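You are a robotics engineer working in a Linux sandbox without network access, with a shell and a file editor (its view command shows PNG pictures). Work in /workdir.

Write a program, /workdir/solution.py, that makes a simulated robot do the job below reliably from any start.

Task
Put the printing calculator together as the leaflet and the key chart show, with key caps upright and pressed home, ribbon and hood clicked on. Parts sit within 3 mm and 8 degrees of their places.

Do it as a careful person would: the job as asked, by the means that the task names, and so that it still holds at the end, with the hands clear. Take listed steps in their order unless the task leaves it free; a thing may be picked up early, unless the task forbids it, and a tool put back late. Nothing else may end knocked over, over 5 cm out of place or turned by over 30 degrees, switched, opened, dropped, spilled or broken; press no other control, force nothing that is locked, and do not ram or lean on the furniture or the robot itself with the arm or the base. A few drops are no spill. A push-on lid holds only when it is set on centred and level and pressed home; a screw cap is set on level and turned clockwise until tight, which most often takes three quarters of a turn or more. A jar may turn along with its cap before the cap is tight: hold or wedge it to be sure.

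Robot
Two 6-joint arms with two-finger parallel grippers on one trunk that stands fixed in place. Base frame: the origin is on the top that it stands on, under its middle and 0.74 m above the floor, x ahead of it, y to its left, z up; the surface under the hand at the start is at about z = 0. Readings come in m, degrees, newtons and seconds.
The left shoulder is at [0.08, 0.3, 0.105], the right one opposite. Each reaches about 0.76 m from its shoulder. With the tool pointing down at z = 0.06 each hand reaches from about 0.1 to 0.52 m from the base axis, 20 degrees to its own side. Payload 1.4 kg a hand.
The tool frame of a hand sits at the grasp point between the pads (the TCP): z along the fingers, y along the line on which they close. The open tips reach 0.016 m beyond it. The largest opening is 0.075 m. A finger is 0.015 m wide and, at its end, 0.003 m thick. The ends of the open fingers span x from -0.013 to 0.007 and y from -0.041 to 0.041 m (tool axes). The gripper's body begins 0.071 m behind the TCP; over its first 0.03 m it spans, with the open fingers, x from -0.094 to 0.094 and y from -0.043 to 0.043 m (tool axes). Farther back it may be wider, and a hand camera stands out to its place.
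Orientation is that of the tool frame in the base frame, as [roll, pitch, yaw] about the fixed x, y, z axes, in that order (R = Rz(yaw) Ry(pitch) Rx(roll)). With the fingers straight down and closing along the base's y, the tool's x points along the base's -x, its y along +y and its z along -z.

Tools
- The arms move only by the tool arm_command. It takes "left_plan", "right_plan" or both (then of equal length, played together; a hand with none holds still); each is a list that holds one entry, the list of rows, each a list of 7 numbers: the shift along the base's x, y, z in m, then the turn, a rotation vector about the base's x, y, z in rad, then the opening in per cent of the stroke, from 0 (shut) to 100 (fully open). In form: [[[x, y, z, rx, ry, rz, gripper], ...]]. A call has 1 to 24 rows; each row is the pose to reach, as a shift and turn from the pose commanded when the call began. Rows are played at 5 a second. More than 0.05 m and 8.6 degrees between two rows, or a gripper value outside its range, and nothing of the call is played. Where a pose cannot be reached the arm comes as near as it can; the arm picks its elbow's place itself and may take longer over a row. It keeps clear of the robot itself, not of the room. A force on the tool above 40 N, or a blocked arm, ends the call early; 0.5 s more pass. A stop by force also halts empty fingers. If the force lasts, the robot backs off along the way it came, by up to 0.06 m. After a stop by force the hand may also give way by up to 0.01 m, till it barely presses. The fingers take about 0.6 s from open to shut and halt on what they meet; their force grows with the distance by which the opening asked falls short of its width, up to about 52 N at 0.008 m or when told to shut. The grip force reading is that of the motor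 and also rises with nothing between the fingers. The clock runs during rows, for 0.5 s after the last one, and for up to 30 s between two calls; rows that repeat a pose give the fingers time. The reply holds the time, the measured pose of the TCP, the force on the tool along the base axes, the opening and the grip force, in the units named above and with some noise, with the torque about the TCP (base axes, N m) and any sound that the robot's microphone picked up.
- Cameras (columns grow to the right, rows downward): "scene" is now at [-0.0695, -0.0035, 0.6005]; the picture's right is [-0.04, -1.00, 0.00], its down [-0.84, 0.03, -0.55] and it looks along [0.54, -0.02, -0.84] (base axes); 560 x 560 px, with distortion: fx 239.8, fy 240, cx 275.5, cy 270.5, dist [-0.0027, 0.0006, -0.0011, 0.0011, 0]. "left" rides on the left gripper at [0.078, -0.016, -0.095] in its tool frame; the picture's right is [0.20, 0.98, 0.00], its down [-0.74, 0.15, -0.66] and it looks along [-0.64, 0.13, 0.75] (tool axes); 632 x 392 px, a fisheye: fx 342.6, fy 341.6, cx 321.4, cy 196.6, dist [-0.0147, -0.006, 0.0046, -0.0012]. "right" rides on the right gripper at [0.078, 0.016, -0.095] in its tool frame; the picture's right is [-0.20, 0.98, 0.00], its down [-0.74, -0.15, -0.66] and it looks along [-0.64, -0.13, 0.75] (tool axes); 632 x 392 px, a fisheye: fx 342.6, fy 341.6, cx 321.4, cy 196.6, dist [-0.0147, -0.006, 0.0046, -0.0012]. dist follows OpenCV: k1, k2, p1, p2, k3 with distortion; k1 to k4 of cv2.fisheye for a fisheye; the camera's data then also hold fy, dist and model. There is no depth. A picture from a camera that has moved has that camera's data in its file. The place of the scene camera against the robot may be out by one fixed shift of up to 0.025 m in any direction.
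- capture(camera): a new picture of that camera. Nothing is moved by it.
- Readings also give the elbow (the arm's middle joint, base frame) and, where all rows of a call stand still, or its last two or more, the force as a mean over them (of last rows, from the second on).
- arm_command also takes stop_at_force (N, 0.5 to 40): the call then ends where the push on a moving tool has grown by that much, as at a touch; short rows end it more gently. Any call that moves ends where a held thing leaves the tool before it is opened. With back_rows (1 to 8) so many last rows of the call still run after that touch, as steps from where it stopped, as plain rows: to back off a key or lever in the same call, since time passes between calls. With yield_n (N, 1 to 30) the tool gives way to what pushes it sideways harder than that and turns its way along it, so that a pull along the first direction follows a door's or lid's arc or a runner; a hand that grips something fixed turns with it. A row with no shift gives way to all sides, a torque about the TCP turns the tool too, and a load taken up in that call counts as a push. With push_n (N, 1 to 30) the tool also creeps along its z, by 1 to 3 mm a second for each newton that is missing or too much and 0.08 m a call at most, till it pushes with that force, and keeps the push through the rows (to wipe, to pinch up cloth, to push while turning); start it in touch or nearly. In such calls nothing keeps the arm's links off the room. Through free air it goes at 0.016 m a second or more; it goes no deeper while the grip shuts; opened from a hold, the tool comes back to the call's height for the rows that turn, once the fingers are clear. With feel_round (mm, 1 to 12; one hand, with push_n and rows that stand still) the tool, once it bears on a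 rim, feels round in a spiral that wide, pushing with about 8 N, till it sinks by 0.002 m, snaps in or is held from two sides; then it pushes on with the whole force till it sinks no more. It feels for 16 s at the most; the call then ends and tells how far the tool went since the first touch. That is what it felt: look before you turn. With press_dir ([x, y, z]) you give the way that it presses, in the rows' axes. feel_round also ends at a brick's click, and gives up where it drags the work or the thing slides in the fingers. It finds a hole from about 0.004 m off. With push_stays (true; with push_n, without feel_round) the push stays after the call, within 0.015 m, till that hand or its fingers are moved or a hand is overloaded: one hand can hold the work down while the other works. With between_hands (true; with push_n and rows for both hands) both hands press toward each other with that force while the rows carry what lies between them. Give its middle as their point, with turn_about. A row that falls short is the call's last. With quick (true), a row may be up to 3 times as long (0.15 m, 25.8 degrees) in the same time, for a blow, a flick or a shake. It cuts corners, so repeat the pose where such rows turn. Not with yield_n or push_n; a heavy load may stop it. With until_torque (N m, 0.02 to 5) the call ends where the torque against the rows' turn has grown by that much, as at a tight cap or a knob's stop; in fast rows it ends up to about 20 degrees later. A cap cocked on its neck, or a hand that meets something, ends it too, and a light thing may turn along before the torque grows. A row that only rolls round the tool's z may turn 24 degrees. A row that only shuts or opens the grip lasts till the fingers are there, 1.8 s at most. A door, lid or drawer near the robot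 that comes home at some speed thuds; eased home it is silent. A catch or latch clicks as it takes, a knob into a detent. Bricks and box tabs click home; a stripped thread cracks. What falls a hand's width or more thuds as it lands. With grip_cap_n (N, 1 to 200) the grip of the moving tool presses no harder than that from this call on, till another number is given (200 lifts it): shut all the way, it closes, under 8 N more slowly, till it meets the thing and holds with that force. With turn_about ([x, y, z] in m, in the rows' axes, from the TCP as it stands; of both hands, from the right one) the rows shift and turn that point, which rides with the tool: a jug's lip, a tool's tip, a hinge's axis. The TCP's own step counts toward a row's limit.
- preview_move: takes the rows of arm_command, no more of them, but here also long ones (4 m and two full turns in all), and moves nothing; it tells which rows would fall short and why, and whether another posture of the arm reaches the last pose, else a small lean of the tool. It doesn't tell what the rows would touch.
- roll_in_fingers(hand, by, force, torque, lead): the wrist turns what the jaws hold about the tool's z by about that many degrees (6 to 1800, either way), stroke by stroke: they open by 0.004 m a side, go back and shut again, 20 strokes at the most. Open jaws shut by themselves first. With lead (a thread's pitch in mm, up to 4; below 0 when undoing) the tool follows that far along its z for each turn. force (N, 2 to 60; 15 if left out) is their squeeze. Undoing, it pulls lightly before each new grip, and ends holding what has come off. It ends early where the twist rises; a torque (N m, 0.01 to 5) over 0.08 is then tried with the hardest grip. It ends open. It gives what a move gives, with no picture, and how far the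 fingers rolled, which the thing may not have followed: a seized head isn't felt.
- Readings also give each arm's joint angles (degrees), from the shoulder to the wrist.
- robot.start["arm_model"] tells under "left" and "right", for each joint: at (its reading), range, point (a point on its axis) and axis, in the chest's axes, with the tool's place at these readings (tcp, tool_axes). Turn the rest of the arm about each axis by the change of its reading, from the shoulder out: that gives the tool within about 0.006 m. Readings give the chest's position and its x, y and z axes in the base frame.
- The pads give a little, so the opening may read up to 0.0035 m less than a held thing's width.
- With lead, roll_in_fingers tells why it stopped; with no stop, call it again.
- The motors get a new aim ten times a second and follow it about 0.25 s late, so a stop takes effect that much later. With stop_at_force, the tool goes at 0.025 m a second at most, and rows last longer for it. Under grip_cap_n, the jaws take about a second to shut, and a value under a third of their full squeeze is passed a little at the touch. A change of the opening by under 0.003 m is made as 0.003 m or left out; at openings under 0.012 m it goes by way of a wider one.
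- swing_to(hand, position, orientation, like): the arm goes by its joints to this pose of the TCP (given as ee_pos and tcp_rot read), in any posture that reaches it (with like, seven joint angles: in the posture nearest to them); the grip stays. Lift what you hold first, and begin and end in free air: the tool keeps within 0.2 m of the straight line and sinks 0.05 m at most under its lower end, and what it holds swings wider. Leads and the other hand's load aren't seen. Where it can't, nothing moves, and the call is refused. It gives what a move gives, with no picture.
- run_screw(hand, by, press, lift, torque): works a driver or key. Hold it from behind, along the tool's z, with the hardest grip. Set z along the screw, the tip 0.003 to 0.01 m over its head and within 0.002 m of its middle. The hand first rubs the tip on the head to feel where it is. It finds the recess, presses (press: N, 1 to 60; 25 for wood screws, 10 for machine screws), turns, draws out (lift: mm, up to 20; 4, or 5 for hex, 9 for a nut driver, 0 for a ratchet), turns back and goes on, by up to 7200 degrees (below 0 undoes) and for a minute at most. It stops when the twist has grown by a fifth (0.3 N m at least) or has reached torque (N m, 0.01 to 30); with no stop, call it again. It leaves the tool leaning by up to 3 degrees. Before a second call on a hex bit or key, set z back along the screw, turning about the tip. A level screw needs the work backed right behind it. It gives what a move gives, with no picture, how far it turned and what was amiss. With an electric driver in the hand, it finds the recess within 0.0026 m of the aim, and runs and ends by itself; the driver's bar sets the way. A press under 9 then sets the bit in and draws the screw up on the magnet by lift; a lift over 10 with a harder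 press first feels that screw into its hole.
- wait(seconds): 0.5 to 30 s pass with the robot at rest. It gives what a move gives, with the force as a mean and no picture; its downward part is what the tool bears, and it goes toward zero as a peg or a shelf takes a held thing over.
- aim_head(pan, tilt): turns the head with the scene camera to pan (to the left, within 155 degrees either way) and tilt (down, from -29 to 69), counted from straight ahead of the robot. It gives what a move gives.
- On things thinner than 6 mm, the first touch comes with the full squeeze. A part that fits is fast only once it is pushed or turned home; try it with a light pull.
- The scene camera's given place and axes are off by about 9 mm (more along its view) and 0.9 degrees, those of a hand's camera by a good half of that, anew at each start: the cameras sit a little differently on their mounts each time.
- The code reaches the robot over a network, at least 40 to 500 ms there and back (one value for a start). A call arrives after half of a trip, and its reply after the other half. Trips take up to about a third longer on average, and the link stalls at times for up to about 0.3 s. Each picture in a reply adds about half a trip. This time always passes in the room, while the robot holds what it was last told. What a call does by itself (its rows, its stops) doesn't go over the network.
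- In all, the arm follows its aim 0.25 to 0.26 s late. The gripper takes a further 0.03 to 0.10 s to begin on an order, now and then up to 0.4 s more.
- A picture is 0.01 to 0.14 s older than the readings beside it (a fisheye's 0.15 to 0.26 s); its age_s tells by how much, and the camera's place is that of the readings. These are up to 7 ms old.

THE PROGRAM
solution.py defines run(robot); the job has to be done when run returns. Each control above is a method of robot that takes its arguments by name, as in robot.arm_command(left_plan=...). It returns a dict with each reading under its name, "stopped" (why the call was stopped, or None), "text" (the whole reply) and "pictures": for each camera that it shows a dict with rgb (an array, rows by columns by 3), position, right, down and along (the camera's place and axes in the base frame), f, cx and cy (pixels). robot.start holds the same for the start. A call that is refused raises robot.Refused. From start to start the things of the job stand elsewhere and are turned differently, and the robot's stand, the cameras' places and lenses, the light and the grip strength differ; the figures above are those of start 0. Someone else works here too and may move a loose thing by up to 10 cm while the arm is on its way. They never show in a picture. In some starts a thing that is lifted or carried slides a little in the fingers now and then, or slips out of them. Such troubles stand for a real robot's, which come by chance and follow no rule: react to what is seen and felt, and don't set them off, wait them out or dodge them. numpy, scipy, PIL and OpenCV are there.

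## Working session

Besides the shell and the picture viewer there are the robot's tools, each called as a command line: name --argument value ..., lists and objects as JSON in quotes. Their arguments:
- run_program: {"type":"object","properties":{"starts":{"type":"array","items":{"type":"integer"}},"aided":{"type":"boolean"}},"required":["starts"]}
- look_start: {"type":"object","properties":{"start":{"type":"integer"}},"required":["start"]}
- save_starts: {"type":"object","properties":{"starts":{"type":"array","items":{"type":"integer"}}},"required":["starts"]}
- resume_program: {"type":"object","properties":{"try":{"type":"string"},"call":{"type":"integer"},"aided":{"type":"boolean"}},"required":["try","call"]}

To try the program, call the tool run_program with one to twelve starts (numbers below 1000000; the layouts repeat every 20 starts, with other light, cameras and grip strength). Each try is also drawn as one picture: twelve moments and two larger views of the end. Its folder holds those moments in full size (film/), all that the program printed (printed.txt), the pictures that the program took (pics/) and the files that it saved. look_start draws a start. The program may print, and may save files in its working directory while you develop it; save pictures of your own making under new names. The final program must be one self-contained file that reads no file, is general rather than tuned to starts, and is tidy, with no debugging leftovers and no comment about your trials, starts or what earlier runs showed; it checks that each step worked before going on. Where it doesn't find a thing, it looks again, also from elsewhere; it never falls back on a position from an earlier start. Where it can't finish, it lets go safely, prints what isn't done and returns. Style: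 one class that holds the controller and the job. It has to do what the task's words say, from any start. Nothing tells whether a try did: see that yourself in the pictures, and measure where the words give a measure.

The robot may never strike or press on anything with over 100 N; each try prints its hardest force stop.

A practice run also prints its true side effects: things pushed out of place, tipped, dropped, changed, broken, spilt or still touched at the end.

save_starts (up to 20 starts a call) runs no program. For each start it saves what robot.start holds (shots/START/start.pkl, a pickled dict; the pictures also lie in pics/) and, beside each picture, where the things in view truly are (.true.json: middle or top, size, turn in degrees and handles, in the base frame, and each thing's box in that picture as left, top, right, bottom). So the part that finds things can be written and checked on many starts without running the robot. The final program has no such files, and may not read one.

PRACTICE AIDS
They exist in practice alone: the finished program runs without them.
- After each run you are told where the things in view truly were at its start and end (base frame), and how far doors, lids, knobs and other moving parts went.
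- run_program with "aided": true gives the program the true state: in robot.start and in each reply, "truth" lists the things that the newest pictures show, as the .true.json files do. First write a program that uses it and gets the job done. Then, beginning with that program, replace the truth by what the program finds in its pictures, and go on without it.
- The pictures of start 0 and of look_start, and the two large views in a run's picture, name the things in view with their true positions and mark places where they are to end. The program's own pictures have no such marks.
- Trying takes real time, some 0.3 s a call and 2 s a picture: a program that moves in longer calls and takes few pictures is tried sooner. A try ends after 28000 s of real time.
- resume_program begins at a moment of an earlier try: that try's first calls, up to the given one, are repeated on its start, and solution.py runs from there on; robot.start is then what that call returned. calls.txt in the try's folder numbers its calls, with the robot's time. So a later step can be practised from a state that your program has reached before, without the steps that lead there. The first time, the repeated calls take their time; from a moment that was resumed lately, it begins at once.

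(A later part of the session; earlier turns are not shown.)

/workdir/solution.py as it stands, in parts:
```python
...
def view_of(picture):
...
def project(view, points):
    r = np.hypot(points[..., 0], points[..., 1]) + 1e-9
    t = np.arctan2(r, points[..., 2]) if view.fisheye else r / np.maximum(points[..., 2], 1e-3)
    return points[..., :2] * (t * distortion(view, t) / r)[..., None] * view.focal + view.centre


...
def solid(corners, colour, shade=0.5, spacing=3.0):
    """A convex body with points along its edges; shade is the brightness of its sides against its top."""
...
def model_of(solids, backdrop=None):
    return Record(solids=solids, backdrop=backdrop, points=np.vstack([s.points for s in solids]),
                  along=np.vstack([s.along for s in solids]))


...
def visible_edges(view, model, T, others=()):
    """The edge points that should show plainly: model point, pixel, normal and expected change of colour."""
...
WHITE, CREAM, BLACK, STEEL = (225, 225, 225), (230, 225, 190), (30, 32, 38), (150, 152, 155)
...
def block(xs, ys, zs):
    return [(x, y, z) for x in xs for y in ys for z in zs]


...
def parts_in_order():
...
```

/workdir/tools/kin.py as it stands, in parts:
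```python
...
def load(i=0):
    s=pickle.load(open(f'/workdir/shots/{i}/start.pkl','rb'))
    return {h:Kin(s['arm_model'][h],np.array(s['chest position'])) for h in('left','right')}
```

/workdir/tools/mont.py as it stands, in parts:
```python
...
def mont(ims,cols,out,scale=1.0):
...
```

```bash
cd /workdir; grep -v "^  see\|expected in\|closed\|at grasp\|calib\|^eye" runs/009_start0/printed.txt | sed 's/inhand.*\] \([0-9.]* [0-9.]*\) \[/\1 F[/' | cut -c1-170
```

```text
===== ribbon right 0 10 8
first off [-0.46  0.06 -3.68 -0.29  0.02  0.3 ] 0.63 0.63 F[0.5 1.1 0.8]
again off [-1.48  0.03  2.54  0.21 -0.48  0.08] 0.65 0.61 F[0.6 0.5 0.1]
again off [ 0.33  0.26 -1.13 -0.   -0.1   0.09] 0.63 0.63 F[0.9 2.  0.5]
down off [-0.44  0.41  2.09  0.58  0.75  0.28] 0.61 0.94 F[1.59 1.85 2.13]
pushed off [-0.77  0.23  1.83  1.97 -0.54  0.44] 0.62 0.92 F[ 1.68  1.18 11.04]
   # 51 None ['heard: snap']
pushed off [-1.22 -0.1   1.08  2.52 -1.05  0.68] 0.66 0.8 F[ 0.03  1.32 20.34]
eased off [-1.02  0.04  1.1   0.98  0.38  0.52] 0.63 0.9 F[-5.07 -4.06  0.62]
seen [-0.77  0.17  0.77  0.31  0.49 -0.1 ] 0.88
{'name': 'ribbon cassette', 'centre': [0.385, 0.0, 0.058], 'size': [0.056, 0.022, 0.015], 'yaw': -91.0, 'tilt': 0, 'foot_top_z': [0.05, 0.065]}
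===== hood right 1 20 19
first off [-1.38 -1.24 -0.06 -1.19  1.22 -0.24] 0.81 0.8 F[ 0.  -0.4  0.2]
again off [-0.74 -0.1  -3.44 -0.1   0.43  0.07] 0.79 0.81 F[ 1.   1.9 -0.9]
again off [ 0.29  0.68 -1.14  0.02 -0.35  0.02] 0.8 0.76 F[-2.4 -1.6 -1.3]
again off [-1.01 -0.69 -1.32 -0.03  0.18 -0.14] 0.8 0.81 F[0.6 1.5 0.1]
again off [-0.61  1.05  1.49  0.12  0.02 -0.07] 0.77 0.81 F[ 1.6  1.1 -0.2]
down off [-0.22  0.84  1.47  0.12  0.08 -0.16] 0.78 0.76 F[1.57 1.1  2.89]
pushed off [-0.25  0.97  0.74  0.46 -1.47 -0.29] 0.77 0.76 F[ 0.74 -0.01 11.  ]
   # 94 None ['heard: snap']
pushed off [-0.11  0.85  0.14  0.09 -1.01 -0.48] 0.78 0.79 F[-1.4  -3.38 20.88]
eased off [ 0.07  0.58 -0.06 -0.08  0.41 -0.42] 0.78 0.83 F[-4.19 -4.36  1.32]
seen [ 0.1   0.46 -0.11 -0.04  0.71 -0.42] 0.78
{'name': 'printer hood', 'centre': [0.389, 0.0, 0.062], 'size': [0.12, 0.052, 0.024], 'yaw': -91.0, 'tilt': 0, 'foot_top_z': [0.05, 0.074]}
===== roll right 1 30 15
first off [-0.34 -0.19  0.2  -4.27 -0.59  0.25] 0.76 0.83 F[-5.  -3.  -2.4]
again off [-1.7   1.44 -7.73 -0.54  0.91 -0.25] 0.67 0.62 F[ 1.4  1.  -1.2]
again off [-0.74  0.61 -2.24 -0.4  -0.37  0.09] 0.72 0.77 F[ 2.4  0.5 -1.3]
again off [-0.12 -0.14 -0.63  0.01 -0.1  -0.34] 0.71 0.83 F[3.5 2.1 0. ]
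down off [ 3.91 -0.48  3.2  -0.41 -1.16  0.49] 0.59 0.65 F[2.24 1.14 1.11]
   no calc 0.5568181818181818 147
eased off [ 1.71 -0.73  0.71  0.06 -1.09 -0.24] 0.56 0.64 F[2.24 1.14 1.11]
seen [ 0.3   1.29 -0.21  0.15 -0.92 -0.04] 0.65
{'name': 'paper roll', 'centre': [0.457, 0.001, 0.078], 'size': [0.08, 0.048, 0.048], 'yaw': -90.0, 'tilt': 0, 'foot_top_z': [0.054, 0.102]}
===== 7 left -1 0 10
first off [ 1.36 -2.62  2.09 -0.82 -0.53 -0.35] 0.68 0.9 F[ 0.3 -0.3  0.4]
again off [-0.97  0.09 -1.86 -0.56 -0.18  0.23] 0.68 1.0 F[-0.5 -0.1  0.6]
again off [-0.35 -0.07 -1.26 -0.42  0.34 -0.08] 0.7 1.0 F[ 0.7 -0.4  0.3]
down off [-0.42  1.39  5.14 -0.53 -0.18 -0.06] 0.68 1.0 F[ 0.98 -1.09  6.32]
pushed off [ 0.38  1.98  5.06 -0.86 -1.71 -0.13] 0.68 1.0 F[ 1.44 -2.51 12.99]
pushed off [ 1.3   2.54  5.   -1.41 -3.63 -0.19] 0.65 1.0 F[-0.67 -1.97 21.52]
pushed off [ 1.48  2.66  4.89 -1.7  -4.74 -0.07] 0.64 1.0 F[-2.63 -0.86 27.44]
eased off [ 1.49  2.41  5.42 -0.09 -2.22  0.16] 0.67 0.98 F[-2.5   2.21  1.38]
seen [ 1.13 -0.92  2.07  1.39  1.19  0.94] 0.21
{'name': 'seven key cap', 'centre': [0.338, 0.065, 0.053], 'size': [0.017, 0.017, 0.013], 'yaw': -132.0, 'tilt': 90, 'foot_top_z': [0.044, 0.061]}
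===== 8 right 1 10 13
first off [ 1.73  1.5  -1.44 -0.45  1.32  0.04] 0.72 0.55 F[1.2 1.5 0.6]
again off [-2.74  2.06 -1.03  0.29  0.15  0.17] 0.69 0.65 F[0.9 0.4 0.7]
again off [-1.23 -0.75 -3.63 -0.31 -0.58 -0.34] 0.69 0.69 F[0.5 0.7 0.3]
again off [-0.74  0.25  1.44  0.11 -0.19  0.29] 0.71 0.67 F[0.2 1.2 0. ]
again off [-0.26  0.21  1.18 -0.17  0.18  0.09] 0.71 0.65 F[0.2 0.4 1.3]
down off [ 0.01  1.64  0.26 -0.31  0.5  -0.1 ] 0.7 0.6 F[0.18 0.48 3.19]
   # 205 None ['heard: snap']
pushed off [ 0.24  1.46 -1.12  1.45 -1.24 -0.36] 0.68 0.65 F[ 0.4   0.58 10.83]
eased off [ 0.19  1.6  -1.2   0.91 -0.93 -0.41] 0.71 0.66 F[-1.36 -1.62  1.11]
seen [ 0.15  1.26 -1.25  1.04 -2.2  -2.42] 0.93
{'name': 'eight key cap', 'centre': [0.338, 0.021, 0.058], 'size': [0.017, 0.017, 0.013], 'yaw': -90.0, 'tilt': 0, 'foot_top_z': [0.051, 0.064]}
===== 9 left 0 10 13
first off [-0.76  0.71 -3.06  0.62 -1.61  0.25] 0.69 0.96 F[ 1.6 -1.4  0.8]
again off [ 0.59  1.01  1.17 -0.06 -0.18  0.49] 0.72 0.98 F[ 1.7 -0.9  1.3]
again off [ 0.25  0.65 -0.32  0.08 -0.14  0.2 ] 0.72 0.98 F[ 0.5 -0.1  0.2]
again off [ 0.39 -0.28  1.   -0.07 -0.19 -0.  ] 0.7 0.98 F[ 0.3 -1.3  1.1]
down off [ 0.91  2.5   5.42 -0.23 -0.58  0.27] 0.71 0.94 F[ 2.25 -1.71  5.59]
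   # 241 None ['heard: snap']
pushed off [ 1.98  0.3  -0.92 -2.27 -2.09  0.26] 0.71 0.92 F[ 1.4  -1.13 11.17]
eased off [ 2.19  0.37 -1.12 -1.64 -2.16  0.28] 0.7 0.9 F[-2.7   2.63  1.06]
seen [ 1.78  0.21 -1.95  0.27 -2.98  0.33] 0.94
{'name': 'nine key cap', 'centre': [0.338, -0.01, 0.058], 'size': [0.017, 0.017, 0.013], 'yaw': -90.0, 'tilt': 0, 'foot_top_z': [0.051, 0.064]}
===== - left -1 20 23
first off [-0.18  1.38 -1.21  0.88  0.68 -0.08] 0.61 0.73 F[ 1.  -1.2  0. ]
again off [-0.67 -2.18 -0.25 -2.58 -0.24 -0.68] 0.59 0.82 F[ 0.6 -0.7 -0.1]
again off [-0.19 -0.93  0.43 -1.15  0.24 -0.41] 0.6 0.92 F[ 0.9 -0.5  1.1]
again off [-0.98 -1.16 -2.85 -0.62  0.65 -0.4 ] 0.61 0.96 F[-1.4  0.8 -0.4]
again off [ 0.81 -0.05 -2.23 -0.74  0.36  0.06] 0.64 0.98 F[ 1.7 -0.4  0.9]
down off [ 3.62 -1.03  5.6  -1.94 -0.25  0.11] 0.61 0.96 F[ 1.23 -1.74  4.25]
pushed off [ 5.13 -3.52  5.15 -4.08 -1.86  0.3 ] 0.63 0.94 F[ 0.38 -0.21 11.83]
pushed off [ 6.82 -5.41  5.34 -5.98 -3.51  0.67] 0.65 0.88 F[-1.65  3.15 20.44]
pushed off [ 9.03 -9.49  5.28 -6.97 -4.33  1.46] 0.6 0.88 F[-3.95  5.47 27.01]
eased off [ 11.84 -13.11  -0.58  -4.39  -3.83   1.29] 0.6 0.85 F[-2.61  1.9   2.83]
   # 292 None ['heard: pop']
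   # 293 None ['heard: snap']
seen [ 2.73 -6.91 -5.84 -4.25 -8.93 -3.15] 0.44
{'name': 'minus key cap', 'centre': [0.351, -0.052, 0.056], 'size': [0.017, 0.017, 0.013], 'yaw': -91.0, 'tilt': 24, 'foot_top_z': [0.046, 0.065]}
===== 4 left 0 0 13
first off [ 1.38  0.01  1.24  0.28 -0.06  0.57] 0.74 0.98 F[ 0.8 -0.4  0.7]
again off [-2.61 -1.29 -1.87 -0.51  0.66 -0.12] 0.75 1.0 F[-0.4  0.4  0.4]
again off [-0.6  -0.58 -0.69 -0.18 -0.13 -0.21] 0.77 1.0 F[-0.3 -0.4  0.4]
again off [-0.04 -1.03  2.01 -0.29  0.01  0.04] 0.76 1.0 F[0.6 0.  1. ]
again off [-0.19  0.52  0.32  0.32  0.07  0.24] 0.77 1.0 F[-2.5  1.8 -0.4]
down off [-1.81  0.24  5.07  0.01 -0.32  0.45] 0.72 0.98 F[ 1.73 -0.71  6.23]
pushed off [-2.15 -0.62  4.86 -0.9  -0.53  0.49] 0.74 1.0 F[ 2.14 -0.64 13.3 ]
pushed off [-2.5  -1.04  4.96 -2.65 -0.93  0.67] 0.73 1.0 F[ 1.57  0.98 21.72]
pushed off [-2.31 -1.02  4.9  -3.85 -1.01  0.65] 0.72 1.0 F[ 0.74  2.93 27.9 ]
eased off [-2.14 -0.92  5.3  -1.68  0.08  0.19] 0.74 0.98 F[-1.61  1.48  0.59]
seen [ 2.1  -2.54 -0.22  2.46  0.12  0.29] 0.14
{'name': 'four key cap', 'centre': [0.293, 0.05, 0.047], 'size': [0.017, 0.017, 0.013], 'yaw': -101.0, 'tilt': 90, 'foot_top_z': [0.038, 0.055]}
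===== 5 left 0 0 11
first off [ 0.26  0.55 -0.35  0.03 -0.4   0.31] 0.68 1.0 F[ 1.4 -0.5  0.4]
again off [-1.14 -1.22  1.88 -0.32  0.23  0.33] 0.69 1.0 F[ 1.5 -0.2 -0.6]
again off [-1.25 -1.4  -0.03 -0.12  0.24 -0.27] 0.7 1.0 F[ 0.8 -0.7  0.1]
again off [-0.53 -0.28  0.21  0.01  0.02 -0.1 ] 0.69 1.0 F[-0.4 -0.6 -0.2]
down off [ 0.03  3.24  4.83 -0.6  -0.21 -0.06] 0.68 1.0 F[ 1.39 -0.92  6.09]
   # 364 stopped in row 6 (left hand): it sank and bears again, or is held from two sides; the commanded pose is now the measured one ['the left tool went since the first
felt off [ 1.1   0.32  0.13 -2.18 -1.8   0.54] 0.65 0.98 F[1.05 0.12 8.74]
eased off [ 0.92  0.17  7.44 -1.9  -1.71  0.61] 0.7 1.0 F[-0.61  1.01 -0.81]
seen [ 1.25  0.08 -0.95 -2.14 -1.77 -1.68] 0.96
{'name': 'five key cap', 'centre': [0.307, 0.021, 0.053], 'size': [0.017, 0.017, 0.013], 'yaw': -91.0, 'tilt': 0, 'foot_top_z': [0.046, 0.059]}
===== 6 right 0 0 10
first off [ 1.25  0.72  0.92 -0.12 -0.27  0.06] 0.74 0.91 F[-0.4  0.3 -0.1]
again off [-1.88  0.71 -0.5  -0.02  0.34  0.42] 0.73 0.98 F[ 0.6 -0.6 -0.1]
again off [-1.32 -0.02 -2.12 -0.06  0.29 -0.04] 0.75 0.95 F[ 0.3  0.4 -0.6]
again off [-0.72  0.55 -0.48  0.06 -0.01  0.25] 0.76 0.98 F[0.9 0.4 0.3]
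again off [-0.47 -0.77 -0.85 -0.05  0.06  0.13] 0.74 1.0 F[0.4 0.9 0. ]
down off [ 2.74  2.57  5.2   0.6  -0.15  0.07] 0.73 0.95 F[2.27 1.75 5.42]
   # 401 None ['the right tool went since the first touch: [0.0001, -0.001, 0.0001]']
felt off [ 2.81  2.73  5.29  5.84 -0.34 -0.31] 0.7 0.91 F[0.   0.04 9.03]
eased off [ 2.56 -5.74  5.43  3.31 -0.64 -0.25] 0.73 0.98 F[-1.61 -1.2   0.51]
seen [ -0.77   2.68  -0.92   0.25 -10.78   0.58] 0.51
{'name': 'six key cap', 'centre': [0.306, -0.022, 0.047], 'size': [0.017, 0.017, 0.013], 'yaw': -93.0, 'tilt': 90, 'foot_top_z': [0.038, 0.055]}
===== + left -1 10 14
first off [-0.16  0.89 -1.55 -0.61 -0.59  0.77] 0.63 0.98 F[ 0.6 -0.5  0.4]
again off [-0.24  0.03 -0.12  0.21 -0.28  0.9 ] 0.6 0.96 F[1.7 0.3 0.2]
down off [ 0.19 -0.58  4.2  -0.54 -1.07  1.4 ] 0.63 0.94 F[ 1.56 -2.14  4.  ]
   # 435 stopped in row 6 (left hand): it sank and bears again, or is held from two sides; the commanded pose is now the measured one ['the left tool went since the first
felt off [ 0.07 -3.37 -2.14 -3.27 -2.88  1.45] 0.64 0.87 F[ 0.73 -1.11  7.61]
eased off [-0.01 -3.16 -1.95 -2.88 -2.27  1.42] 0.62 0.79 F[-0.44  1.66 -4.03]
   no calc 0.494949494949495 196
seen [-0.38 -2.42 -1.67 -1.71 -0.43  0.67] 0.81
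{'name': 'plus key cap', 'centre': [0.307, -0.05, 0.052], 'size': [0.017, 0.017, 0.013], 'yaw': -90.0, 'tilt': 0, 'foot_top_z': [0.045, 0.058]}
===== 1 left 0 0 17
first off [ 0.76 -1.76  0.8   0.62 -0.16  0.02] 0.58 0.96 F[-0.8 -0.7  0.3]
again off [-4.27  0.29  1.21  0.22  0.93  0.42] 0.6 1.0 F[-0.7 -0.9  1.6]
again off [-2.39  0.49  1.89  0.04  0.62  0.17] 0.58 1.0 F[-0.9 -1.2  1.6]
again off [ 3.77  0.23  4.37  0.13 -0.77 -0.31] 0.63 1.0 F[1.6 0.  6.7]
again off [-1.77 -2.26  1.6  -0.55  0.41  0.28] 0.57 1.0 F[ 1.8 -1.7  6.5]
down off [-8.15 -3.26  6.06 -1.12  1.26  0.3 ] 0.6 1.0 F[ 0.31 -1.35  9.56]
   # 472 stopped in row 7 (left hand): the force on the tool changed by as much as was asked; the commanded pose now lies on the row's line, as far along as the tool got 
stopped off [-12.88  -1.05   8.38  -1.8    1.75   0.61] 0.6 1.0 F[0.8 0.3 0.3]
eased off [-10.89  -2.52   7.8   -2.17   1.38   0.63] 0.58 1.0 F[0.8 0.3 0.3]
seen [-1.15  1.79  0.26 -3.85  3.09 -1.88] 0.21
{'name': 'one key cap', 'centre': [0.238, 0.048, 0.035], 'size': [0.017, 0.017, 0.013], 'yaw': 12.0, 'tilt': 90, 'foot_top_z': [0.026, 0.043]}
===== 2 right 0 0 11
first off [ 1.25 -0.51  1.58 -0.61 -1.21 -0.13] 0.6 0.94 F[ 0.4 -0.6  0.5]
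again off [-2.1   1.68 -1.25 -0.78 -0.15 -0.22] 0.62 0.98 F[1.1 1.3 0.8]
again off [-1.09  0.34 -0.33 -0.46  0.14 -0.29] 0.64 0.98 F[-0.2  0.7  0.8]
again off [-1.36  0.06 -0.65 -0.28  0.19 -0.25] 0.64 1.0 F[ 0.4  0.8 -0.3]
again off [ 0.31 -0.34 -0.25 -0.27  0.54  0.07] 0.63 1.0 F[-0.1 -1.   1.4]
down off [-3.29 -0.3   4.68  0.09  0.13 -0.13] 0.62 0.96 F[2.04 1.83 6.54]
   # 506 None ['the right tool went since the first touch: [0.0, -0.0015, -0.0004]']
felt off [-2.92 -0.97  4.08  4.35 -0.75 -1.  ] 0.56 0.92 F[ 0.4  -0.74  9.11]
eased off [-5.98 -4.23  4.36  2.87 -0.64 -0.83] 0.56 0.92 F[-0.82 -1.7   1.04]
seen [-0.53 -0.57  1.29 -4.15  6.7   7.02] 0.4
{'name': 'two key cap', 'centre': [0.257, 0.017, 0.041], 'size': [0.017, 0.017, 0.013], 'yaw': -79.0, 'tilt': 86, 'foot_top_z': [0.032, 0.05]}
===== 3 left 0 0 12
first off [ 2.03 -0.19  0.72 -0.21  0.05 -0.11] 0.52 0.96 F[ 1.3 -0.4  0.8]
   no calc 0.4949928469241774 346
again off [-1.7  -0.79 -0.3   0.08  0.07  0.31] 0.49 1.0 F[-0.1 -0.5 -0.5]
again off [ 0.72 -0.29  1.23 -0.26 -0.01  0.1 ] 0.51 1.0 F[0.2 0.3 0.5]
   no calc 0.4901129943502825 347
again off [-0.84 -0.38  0.   -0.36  0.02 -0.03] 0.49 1.0 F[-0.6  0.   0.8]
   no calc 0.4978843441466855 353
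again off [-0.15  0.45  0.16  0.05 -0.07  0.12] 0.5 0.98 F[ 0.4 -0.4  1.1]
   no calc 0.5 354
down off [ 1.41  1.55  4.28 -0.2  -0.13  0.1 ] 0.5 1.0 F[ 1.68 -1.15  5.76]
   # 543 stopped in row 8 (left hand): the force on the tool changed by as much as was asked; the commanded pose now lies on the row's line, as far along as the tool got 
stopped off [ 1.5   0.38 -1.75 -1.3  -0.11  0.21] 0.5 1.0 F[0.7 2.  0.1]
eased off [ 1.48  0.37 -1.73 -1.31 -0.09  0.19] 0.51 1.0 F[0.7 2.  0.1]
seen [ 1.2   0.6  -2.34 -0.26 -1.41 -0.39] 1.0
{'name': 'three key cap', 'centre': [0.276, -0.01, 0.046], 'size': [0.017, 0.017, 0.013], 'yaw': -90.0, 'tilt': 0, 'foot_top_z': [0.039, 0.052]}
===== T left -1 10 19
first off [ 1.38 -1.22 -3.4   0.78 -1.6   1.03] 0.52 0.89 F[ 0.1 -1.6 -0.1]
   no calc 0.5 142
again off [-0.59  0.76  1.57 -0.2  -0.1   0.37] 0.5 0.83 F[ 0.9 -0.7  1. ]
   no calc 0.5138888888888888 148
again off [-0.03  1.56  2.12 -0.25 -0.4   0.69] 0.51 0.88 F[ 0.8 -0.4  1.2]
again off [ 0.23  0.28 -1.93  0.39 -0.14  0.04] 0.53 0.77 F[ 0.3 -0.2  0.6]
   no calc 0.5036764705882353 137
down off [ 0.   -0.25  3.6  -0.09 -0.04 -0.29] 0.5 0.81 F[ 1.23 -1.53  5.95]
   no calc 0.49034749034749037 127
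pushed off [ 0.86 -1.87  2.76 -2.1  -0.95 -0.33] 0.49 0.75 F[ 0.72 -1.13 12.07]
   # 581 None ['heard: snap']
   no calc 0.45390070921985815 128
pushed off [ 0.81 -4.85 -5.35 -3.02 -1.72  0.13] 0.45 0.76 F[-1.04  1.09 20.31]
   no calc 0.48627450980392156 124
eased off [ 0.93 -4.52 -3.43 -2.   -1.56  0.28] 0.49 0.66 F[-1.3   2.44  1.35]
   no calc 0.4507936507936508 142
seen [ 0.28 -3.86 -2.4  -2.31 -0.81 -0.92] 0.96
{'name': 'total key cap', 'centre': [0.276, -0.05, 0.046], 'size': [0.017, 0.017, 0.013], 'yaw': -91.0, 'tilt': 0, 'foot_top_z': [0.039, 0.052]}
===== 0 left 0 0 18
   no calc 0.4919786096256685 276
first off [-0.68 -1.29  4.91 -1.14 -0.   -0.29] 0.49 0.97 F[ 0.7 -0.2 10.1]
   no calc 0.46441947565543074 248
again off [-0.28 -1.91  4.67 -0.8   0.34 -0.42] 0.46 0.97 F[ 2.  -1.2 12.5]
   no calc 0.47026022304832715 253
again off [-0.02 -1.46  4.39 -0.42  0.08 -0.26] 0.47 0.97 F[ 1.  -1.4 13.1]
   no calc 0.47549909255898365 262
again off [ 0.68 -0.74  4.   -0.82  0.11  0.27] 0.48 0.97 F[ 0.7 -0.4 17.2]
   no calc 0.45119705340699817 245
again off [-0.26 -1.69  4.01 -0.85 -0.31 -0.25] 0.45 0.97 F[ 1.8 -0.4 15.4]
   no calc 0.4929078014184397 278
down off [-0.79 -2.24 14.44 -1.56 -0.48 -0.24] 0.49 0.97 F[ 1.13  0.1  21.95]
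pushed off [-0.15 -2.74 15.75 -1.28 -0.93  0.19] 0.51 0.97 F[ 0.61  0.42 17.48]
   no calc 0.49206349206349204 279
pushed off [-1.06 -3.19 13.96 -2.38 -0.59 -0.32] 0.49 0.98 F[ 0.83  0.7  23.08]
   no calc 0.4798061389337641 297
pushed off [-1.99 -2.89 10.32 -2.81 -0.13 -0.33] 0.48 0.98 F[ 0.82  1.63 28.46]
   no calc 0.43423423423423424 241
eased off [-0.7   0.97 16.81  0.02 -0.17 -0.49] 0.43 0.97 F[-1.8   2.46  0.64]
   no calc 0.46589259796806964 321
seen [-1.87  0.04  2.99  0.35 -0.05  6.88] 0.27
{'name': 'zero key cap', 'centre': [0.237, 0.021, 0.045], 'size': [0.05, 0.017, 0.013], 'yaw': -87.0, 'tilt': 38, 'foot_top_z': [0.026, 0.064]}
{'roll': {'name': 'paper roll', 'centre': [0.457, 0.001, 0.078], 'size': [0.08, 0.048, 0.048], 'yaw': -90.0, 'tilt': 0, 'foot_top_z': [0.054, 0.102]}, '0': {'name': 'zero
```

```bash
cd /workdir && cat > scratch/s1.py <<'EOF'
import sys,pickle; sys.path.insert(0,'/workdir'); sys.path.insert(0,'/workdir/tools')
from solution import *; from mont import mont
L=pickle.load(open('runs/009_start0/log.pkl','rb'))
caps={e[0]:e for e in L if e[1]=='cap'}; looks={e[0]:e[3] for e in L if e[1]=='look'}
parts={p.name:p for p in parts_in_order()}
def crop(v,T,models,half=45,sc=7):
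    c=project(v,T[:3,3]).astype(int); im=(255*(caps[n][4]['rgb'][:,:,::-1]/255.)**.7).astype('u1')
    im=cv2.resize(cv2.getRectSubPix(im,(2*half+1,2*half+1),(float(c[0]),float(c[1]))),None,fx=sc,fy=sc,interpolation=cv2.INTER_CUBIC)
    for m in models:
        for u in visible_edges(v,m,T).pixels: cv2.circle(im,tuple((((u-c+half+.5)*sc-.5)*16).astype(int)),20,(0,255,0),-1,cv2.LINE_AA,4)
    return im[::-1,::-1].copy()
if __name__=='__main__':
    ims=[]; full=model_of([solid(block((-8.5,8.5),(-8.5,8.5),(-6.5,6.5)),WHITE,.55,2)])
    for n,k in looks.items():
        if caps[n][3]=='after' and k['placed'] and len(k['placed'])in(4,5,8,10,13,14):
            p=list(parts.values())[len(k['placed'])]; v=view_of(caps[n][4]); ims.append(crop(v,k['T']@p.seat,[full],35,8))
    mont(ims,3,'scratch/z.png')
EOF
python scratch/s1.py
```

```text
(no output)
```

View /workdir/scratch/z.png

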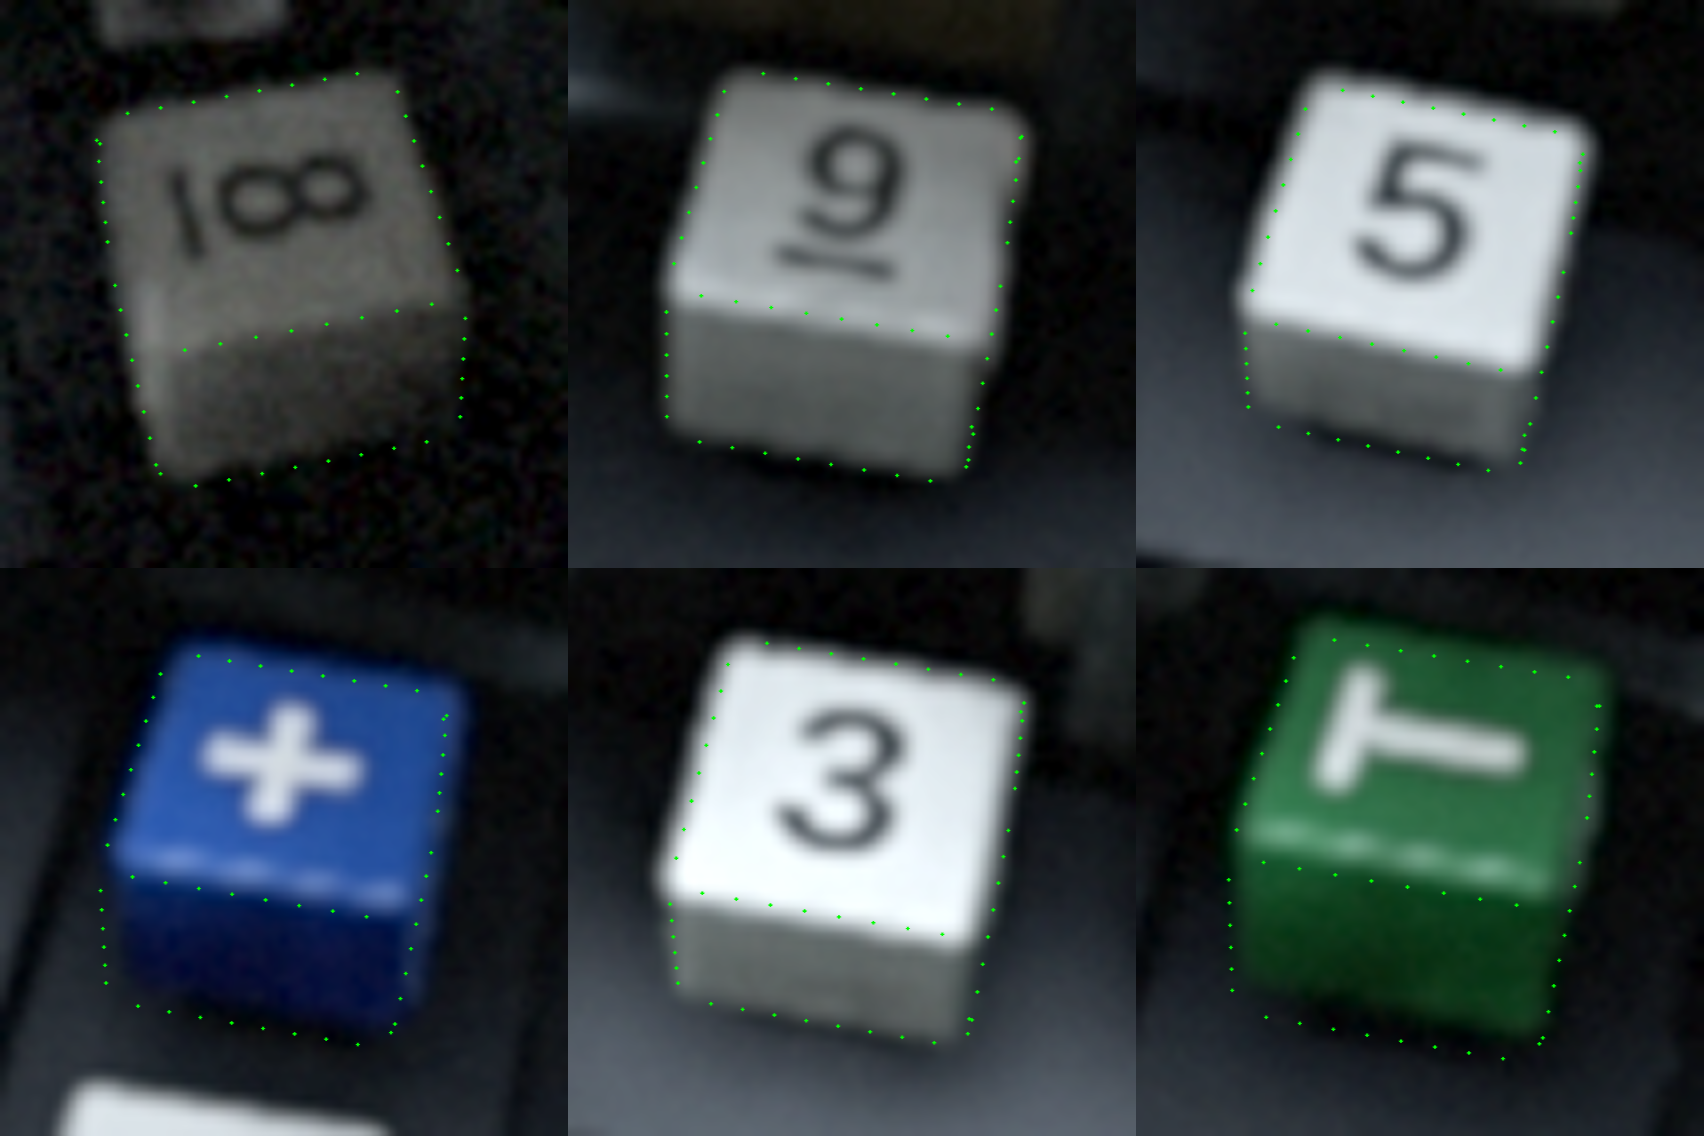

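```bash
cd /workdir && ls && ls src tools scratch runs && wc -l src/* && cat src/a_geometry.py
```

```text
__pycache__
pics
runs
scratch
shots
solution.py
src
start0
tools
runs:
002_start7
003_start0
004_start0
005_start0
006_start0
007_start0
008_start0
009_start0

scratch:
C0.pkl
C2.pkl
CP1.pkl
CP2.pkl
CP3.pkl
CP4.pkl
FP.pkl
FP2.pkl
all0.png
all1.png
ba0.py
base.py
c1.py
c2.py
c3.py
c4.py
c5.py
c6.py
e1.py
e2.py
e3.py
e4.py
e5.py
f0.py
f1.py
f2.py
f3.py
k1.py
k2.py
k3.py
k4.py
m0.py
m1.png
m1.py
m2.png
r1.py
rect.py
s0.png
s1.py
v0.png
v1.png
v1.py
v2.png
v3.png
v4.png
z.png
z1.png
zf.py

src:
a_geometry.py
b_vision.py
c_shapes.py

tools:
core.py
geo.py
kin.py
mk.sh
models.py
mont.py
pv.py
xlib.py
zoom.py
  141 src/a_geometry.py
  199 src/b_vision.py
   88 src/c_shapes.py
  428 total
"""Puts the printing calculator together: ribbon, hood, paper roll, then the key caps row by row.

Lengths are in mm and poses are 4x4 matrices. Places are given in the calculator's frame: the
origin lies on the table under its body, x points to its back, y to its left and z up.
"""
from types import SimpleNamespace as Record

import cv2
import numpy as np
from scipy.spatial import ConvexHull
from scipy.spatial.transform import Rotation

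# ---------------------------------------------------------------- poses

UP = np.array([0.0, 0.0, 1.0])
norm = np.linalg.norm


def unit(v):
    return v / (norm(v, axis=-1, keepdims=True) + 1e-12)


def pose(rotation=None, position=(0, 0, 0)):
    T = np.eye(4)
    if rotation is not None:
        T[:3, :3] = rotation
    T[:3, 3] = position
    return T


def inv(T):
    return pose(T[:3, :3].T, -T[:3, :3].T @ T[:3, 3])


def apply(T, points):
    return np.asarray(points, float) @ T[:3, :3].T + T[:3, 3]


def rotation_of(vector):
    return cv2.Rodrigues(np.array(vector, float))[0]


def vector_of(T):
    return Rotation.from_matrix(T[:3, :3]).as_rotvec()


def turned(x=0.0, y=0.0, z=0.0):
    """The pose that turns by so many degrees about the fixed x, y and z axes."""
    return pose(Rotation.from_euler('xyz', [x, y, z], degrees=True).as_matrix())


def shifted(x=0.0, y=0.0, z=0.0):
    return pose(None, (x, y, z))


def twist(step):
    return pose(rotation_of(step[3:]), step[:3])


def untwist(T):
    return np.r_[T[:3, 3], vector_of(T)]


def stepped(T, step):
    """T shifted, and turned about its own origin, along the axes of the frame that it is given in."""
    return pose(rotation_of(step[3:]) @ T[:3, :3], T[:3, 3] + step[:3])


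def step_between(start, end):
    return np.r_[end[:3, 3] - start[:3, 3], vector_of(end @ inv(start))]


def gap_between(start, end):
    """Distance in mm and angle in degrees."""
    step = step_between(start, end)
    return norm(step[:3]), np.degrees(norm(step[3:]))


def heading(T):
    return np.degrees(np.arctan2(T[1, 0], T[0, 0]))


def grid(*axes):
    return np.stack(np.meshgrid(*axes, indexing='ij'), -1).reshape(-1, len(axes)).astype(float)


def spread(half, step):
    return np.arange(-half, half + step / 2, step)


# ---------------------------------------------------------------- arm kinematics

JOINTS = [0, 1, 3, 4, 5, 6]


def chain_of(model, chest):
    return Record(zero=np.radians(model['at'])[JOINTS],
                  limits=np.radians(model['range'])[JOINTS],
                  points=(np.array(model['point'])[JOINTS] + chest) * 1000,
                  axes=unit(np.array(model['axis'], float)[JOINTS]),
                  tool=pose(Rotation.from_matrix(np.transpose(model['tool_axes'])).as_matrix(),
                            (np.array(model['tcp']) + chest) * 1000))


def forward(chain, joints):
    """The tool's pose in the base frame, and its Jacobian."""
    T, axes, points = np.eye(4), [], []
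    for axis, point, angle in zip(chain.axes, chain.points, joints - chain.zero):
        axes.append(T[:3, :3] @ axis)
        points.append(apply(T, point))
        R = rotation_of(axis * angle)
        T = T @ pose(R, point - R @ point)
    T = T @ chain.tool
    return T, np.vstack([np.cross(axes, T[:3, 3] - points).T, np.transpose(axes)])


def solve_joints(chain, goal):
    """Joint angles for a pose, and the degrees left to the nearest limit (below 0: out of reach)."""
    joints, weight = chain.zero.copy(), np.repeat([1.0, 200.0], 3)
    for _ in range(25):
        T, J = forward(chain, joints)
        error, J = step_between(T, goal) * weight, J * weight[:, None]
        if norm(error) < 0.05:
            room = np.minimum(joints - chain.limits[:, 0], chain.limits[:, 1] - joints)
            return joints, np.degrees(room.min())
        change = J.T @ np.linalg.solve(J @ J.T + 10 * np.eye(6), error)
        joints += change * min(1, 0.5 / np.abs(change).max())
    return joints, -90.0


def error_basis(chain, joints):
    """How joint offsets, the arm's footing, the hand's seating and sag move the tool off its reading."""
    T, J = forward(chain, joints)
    footing = np.eye(6)
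    footing[:3, 3:] = np.cross(np.eye(3), T[:3, 3] - chain.points[0]).T
    return np.hstack([J, footing, np.kron(np.eye(2), T[:3, :3]), J[:, 1:4] * J[2, 1:4] / 1000])


ERROR_SPREAD = np.r_[[0.035] * 6, 25, 25, 4, 0.01, 0.01, 0.04, [2] * 3, [0.01] * 3, [0.06] * 3]
```

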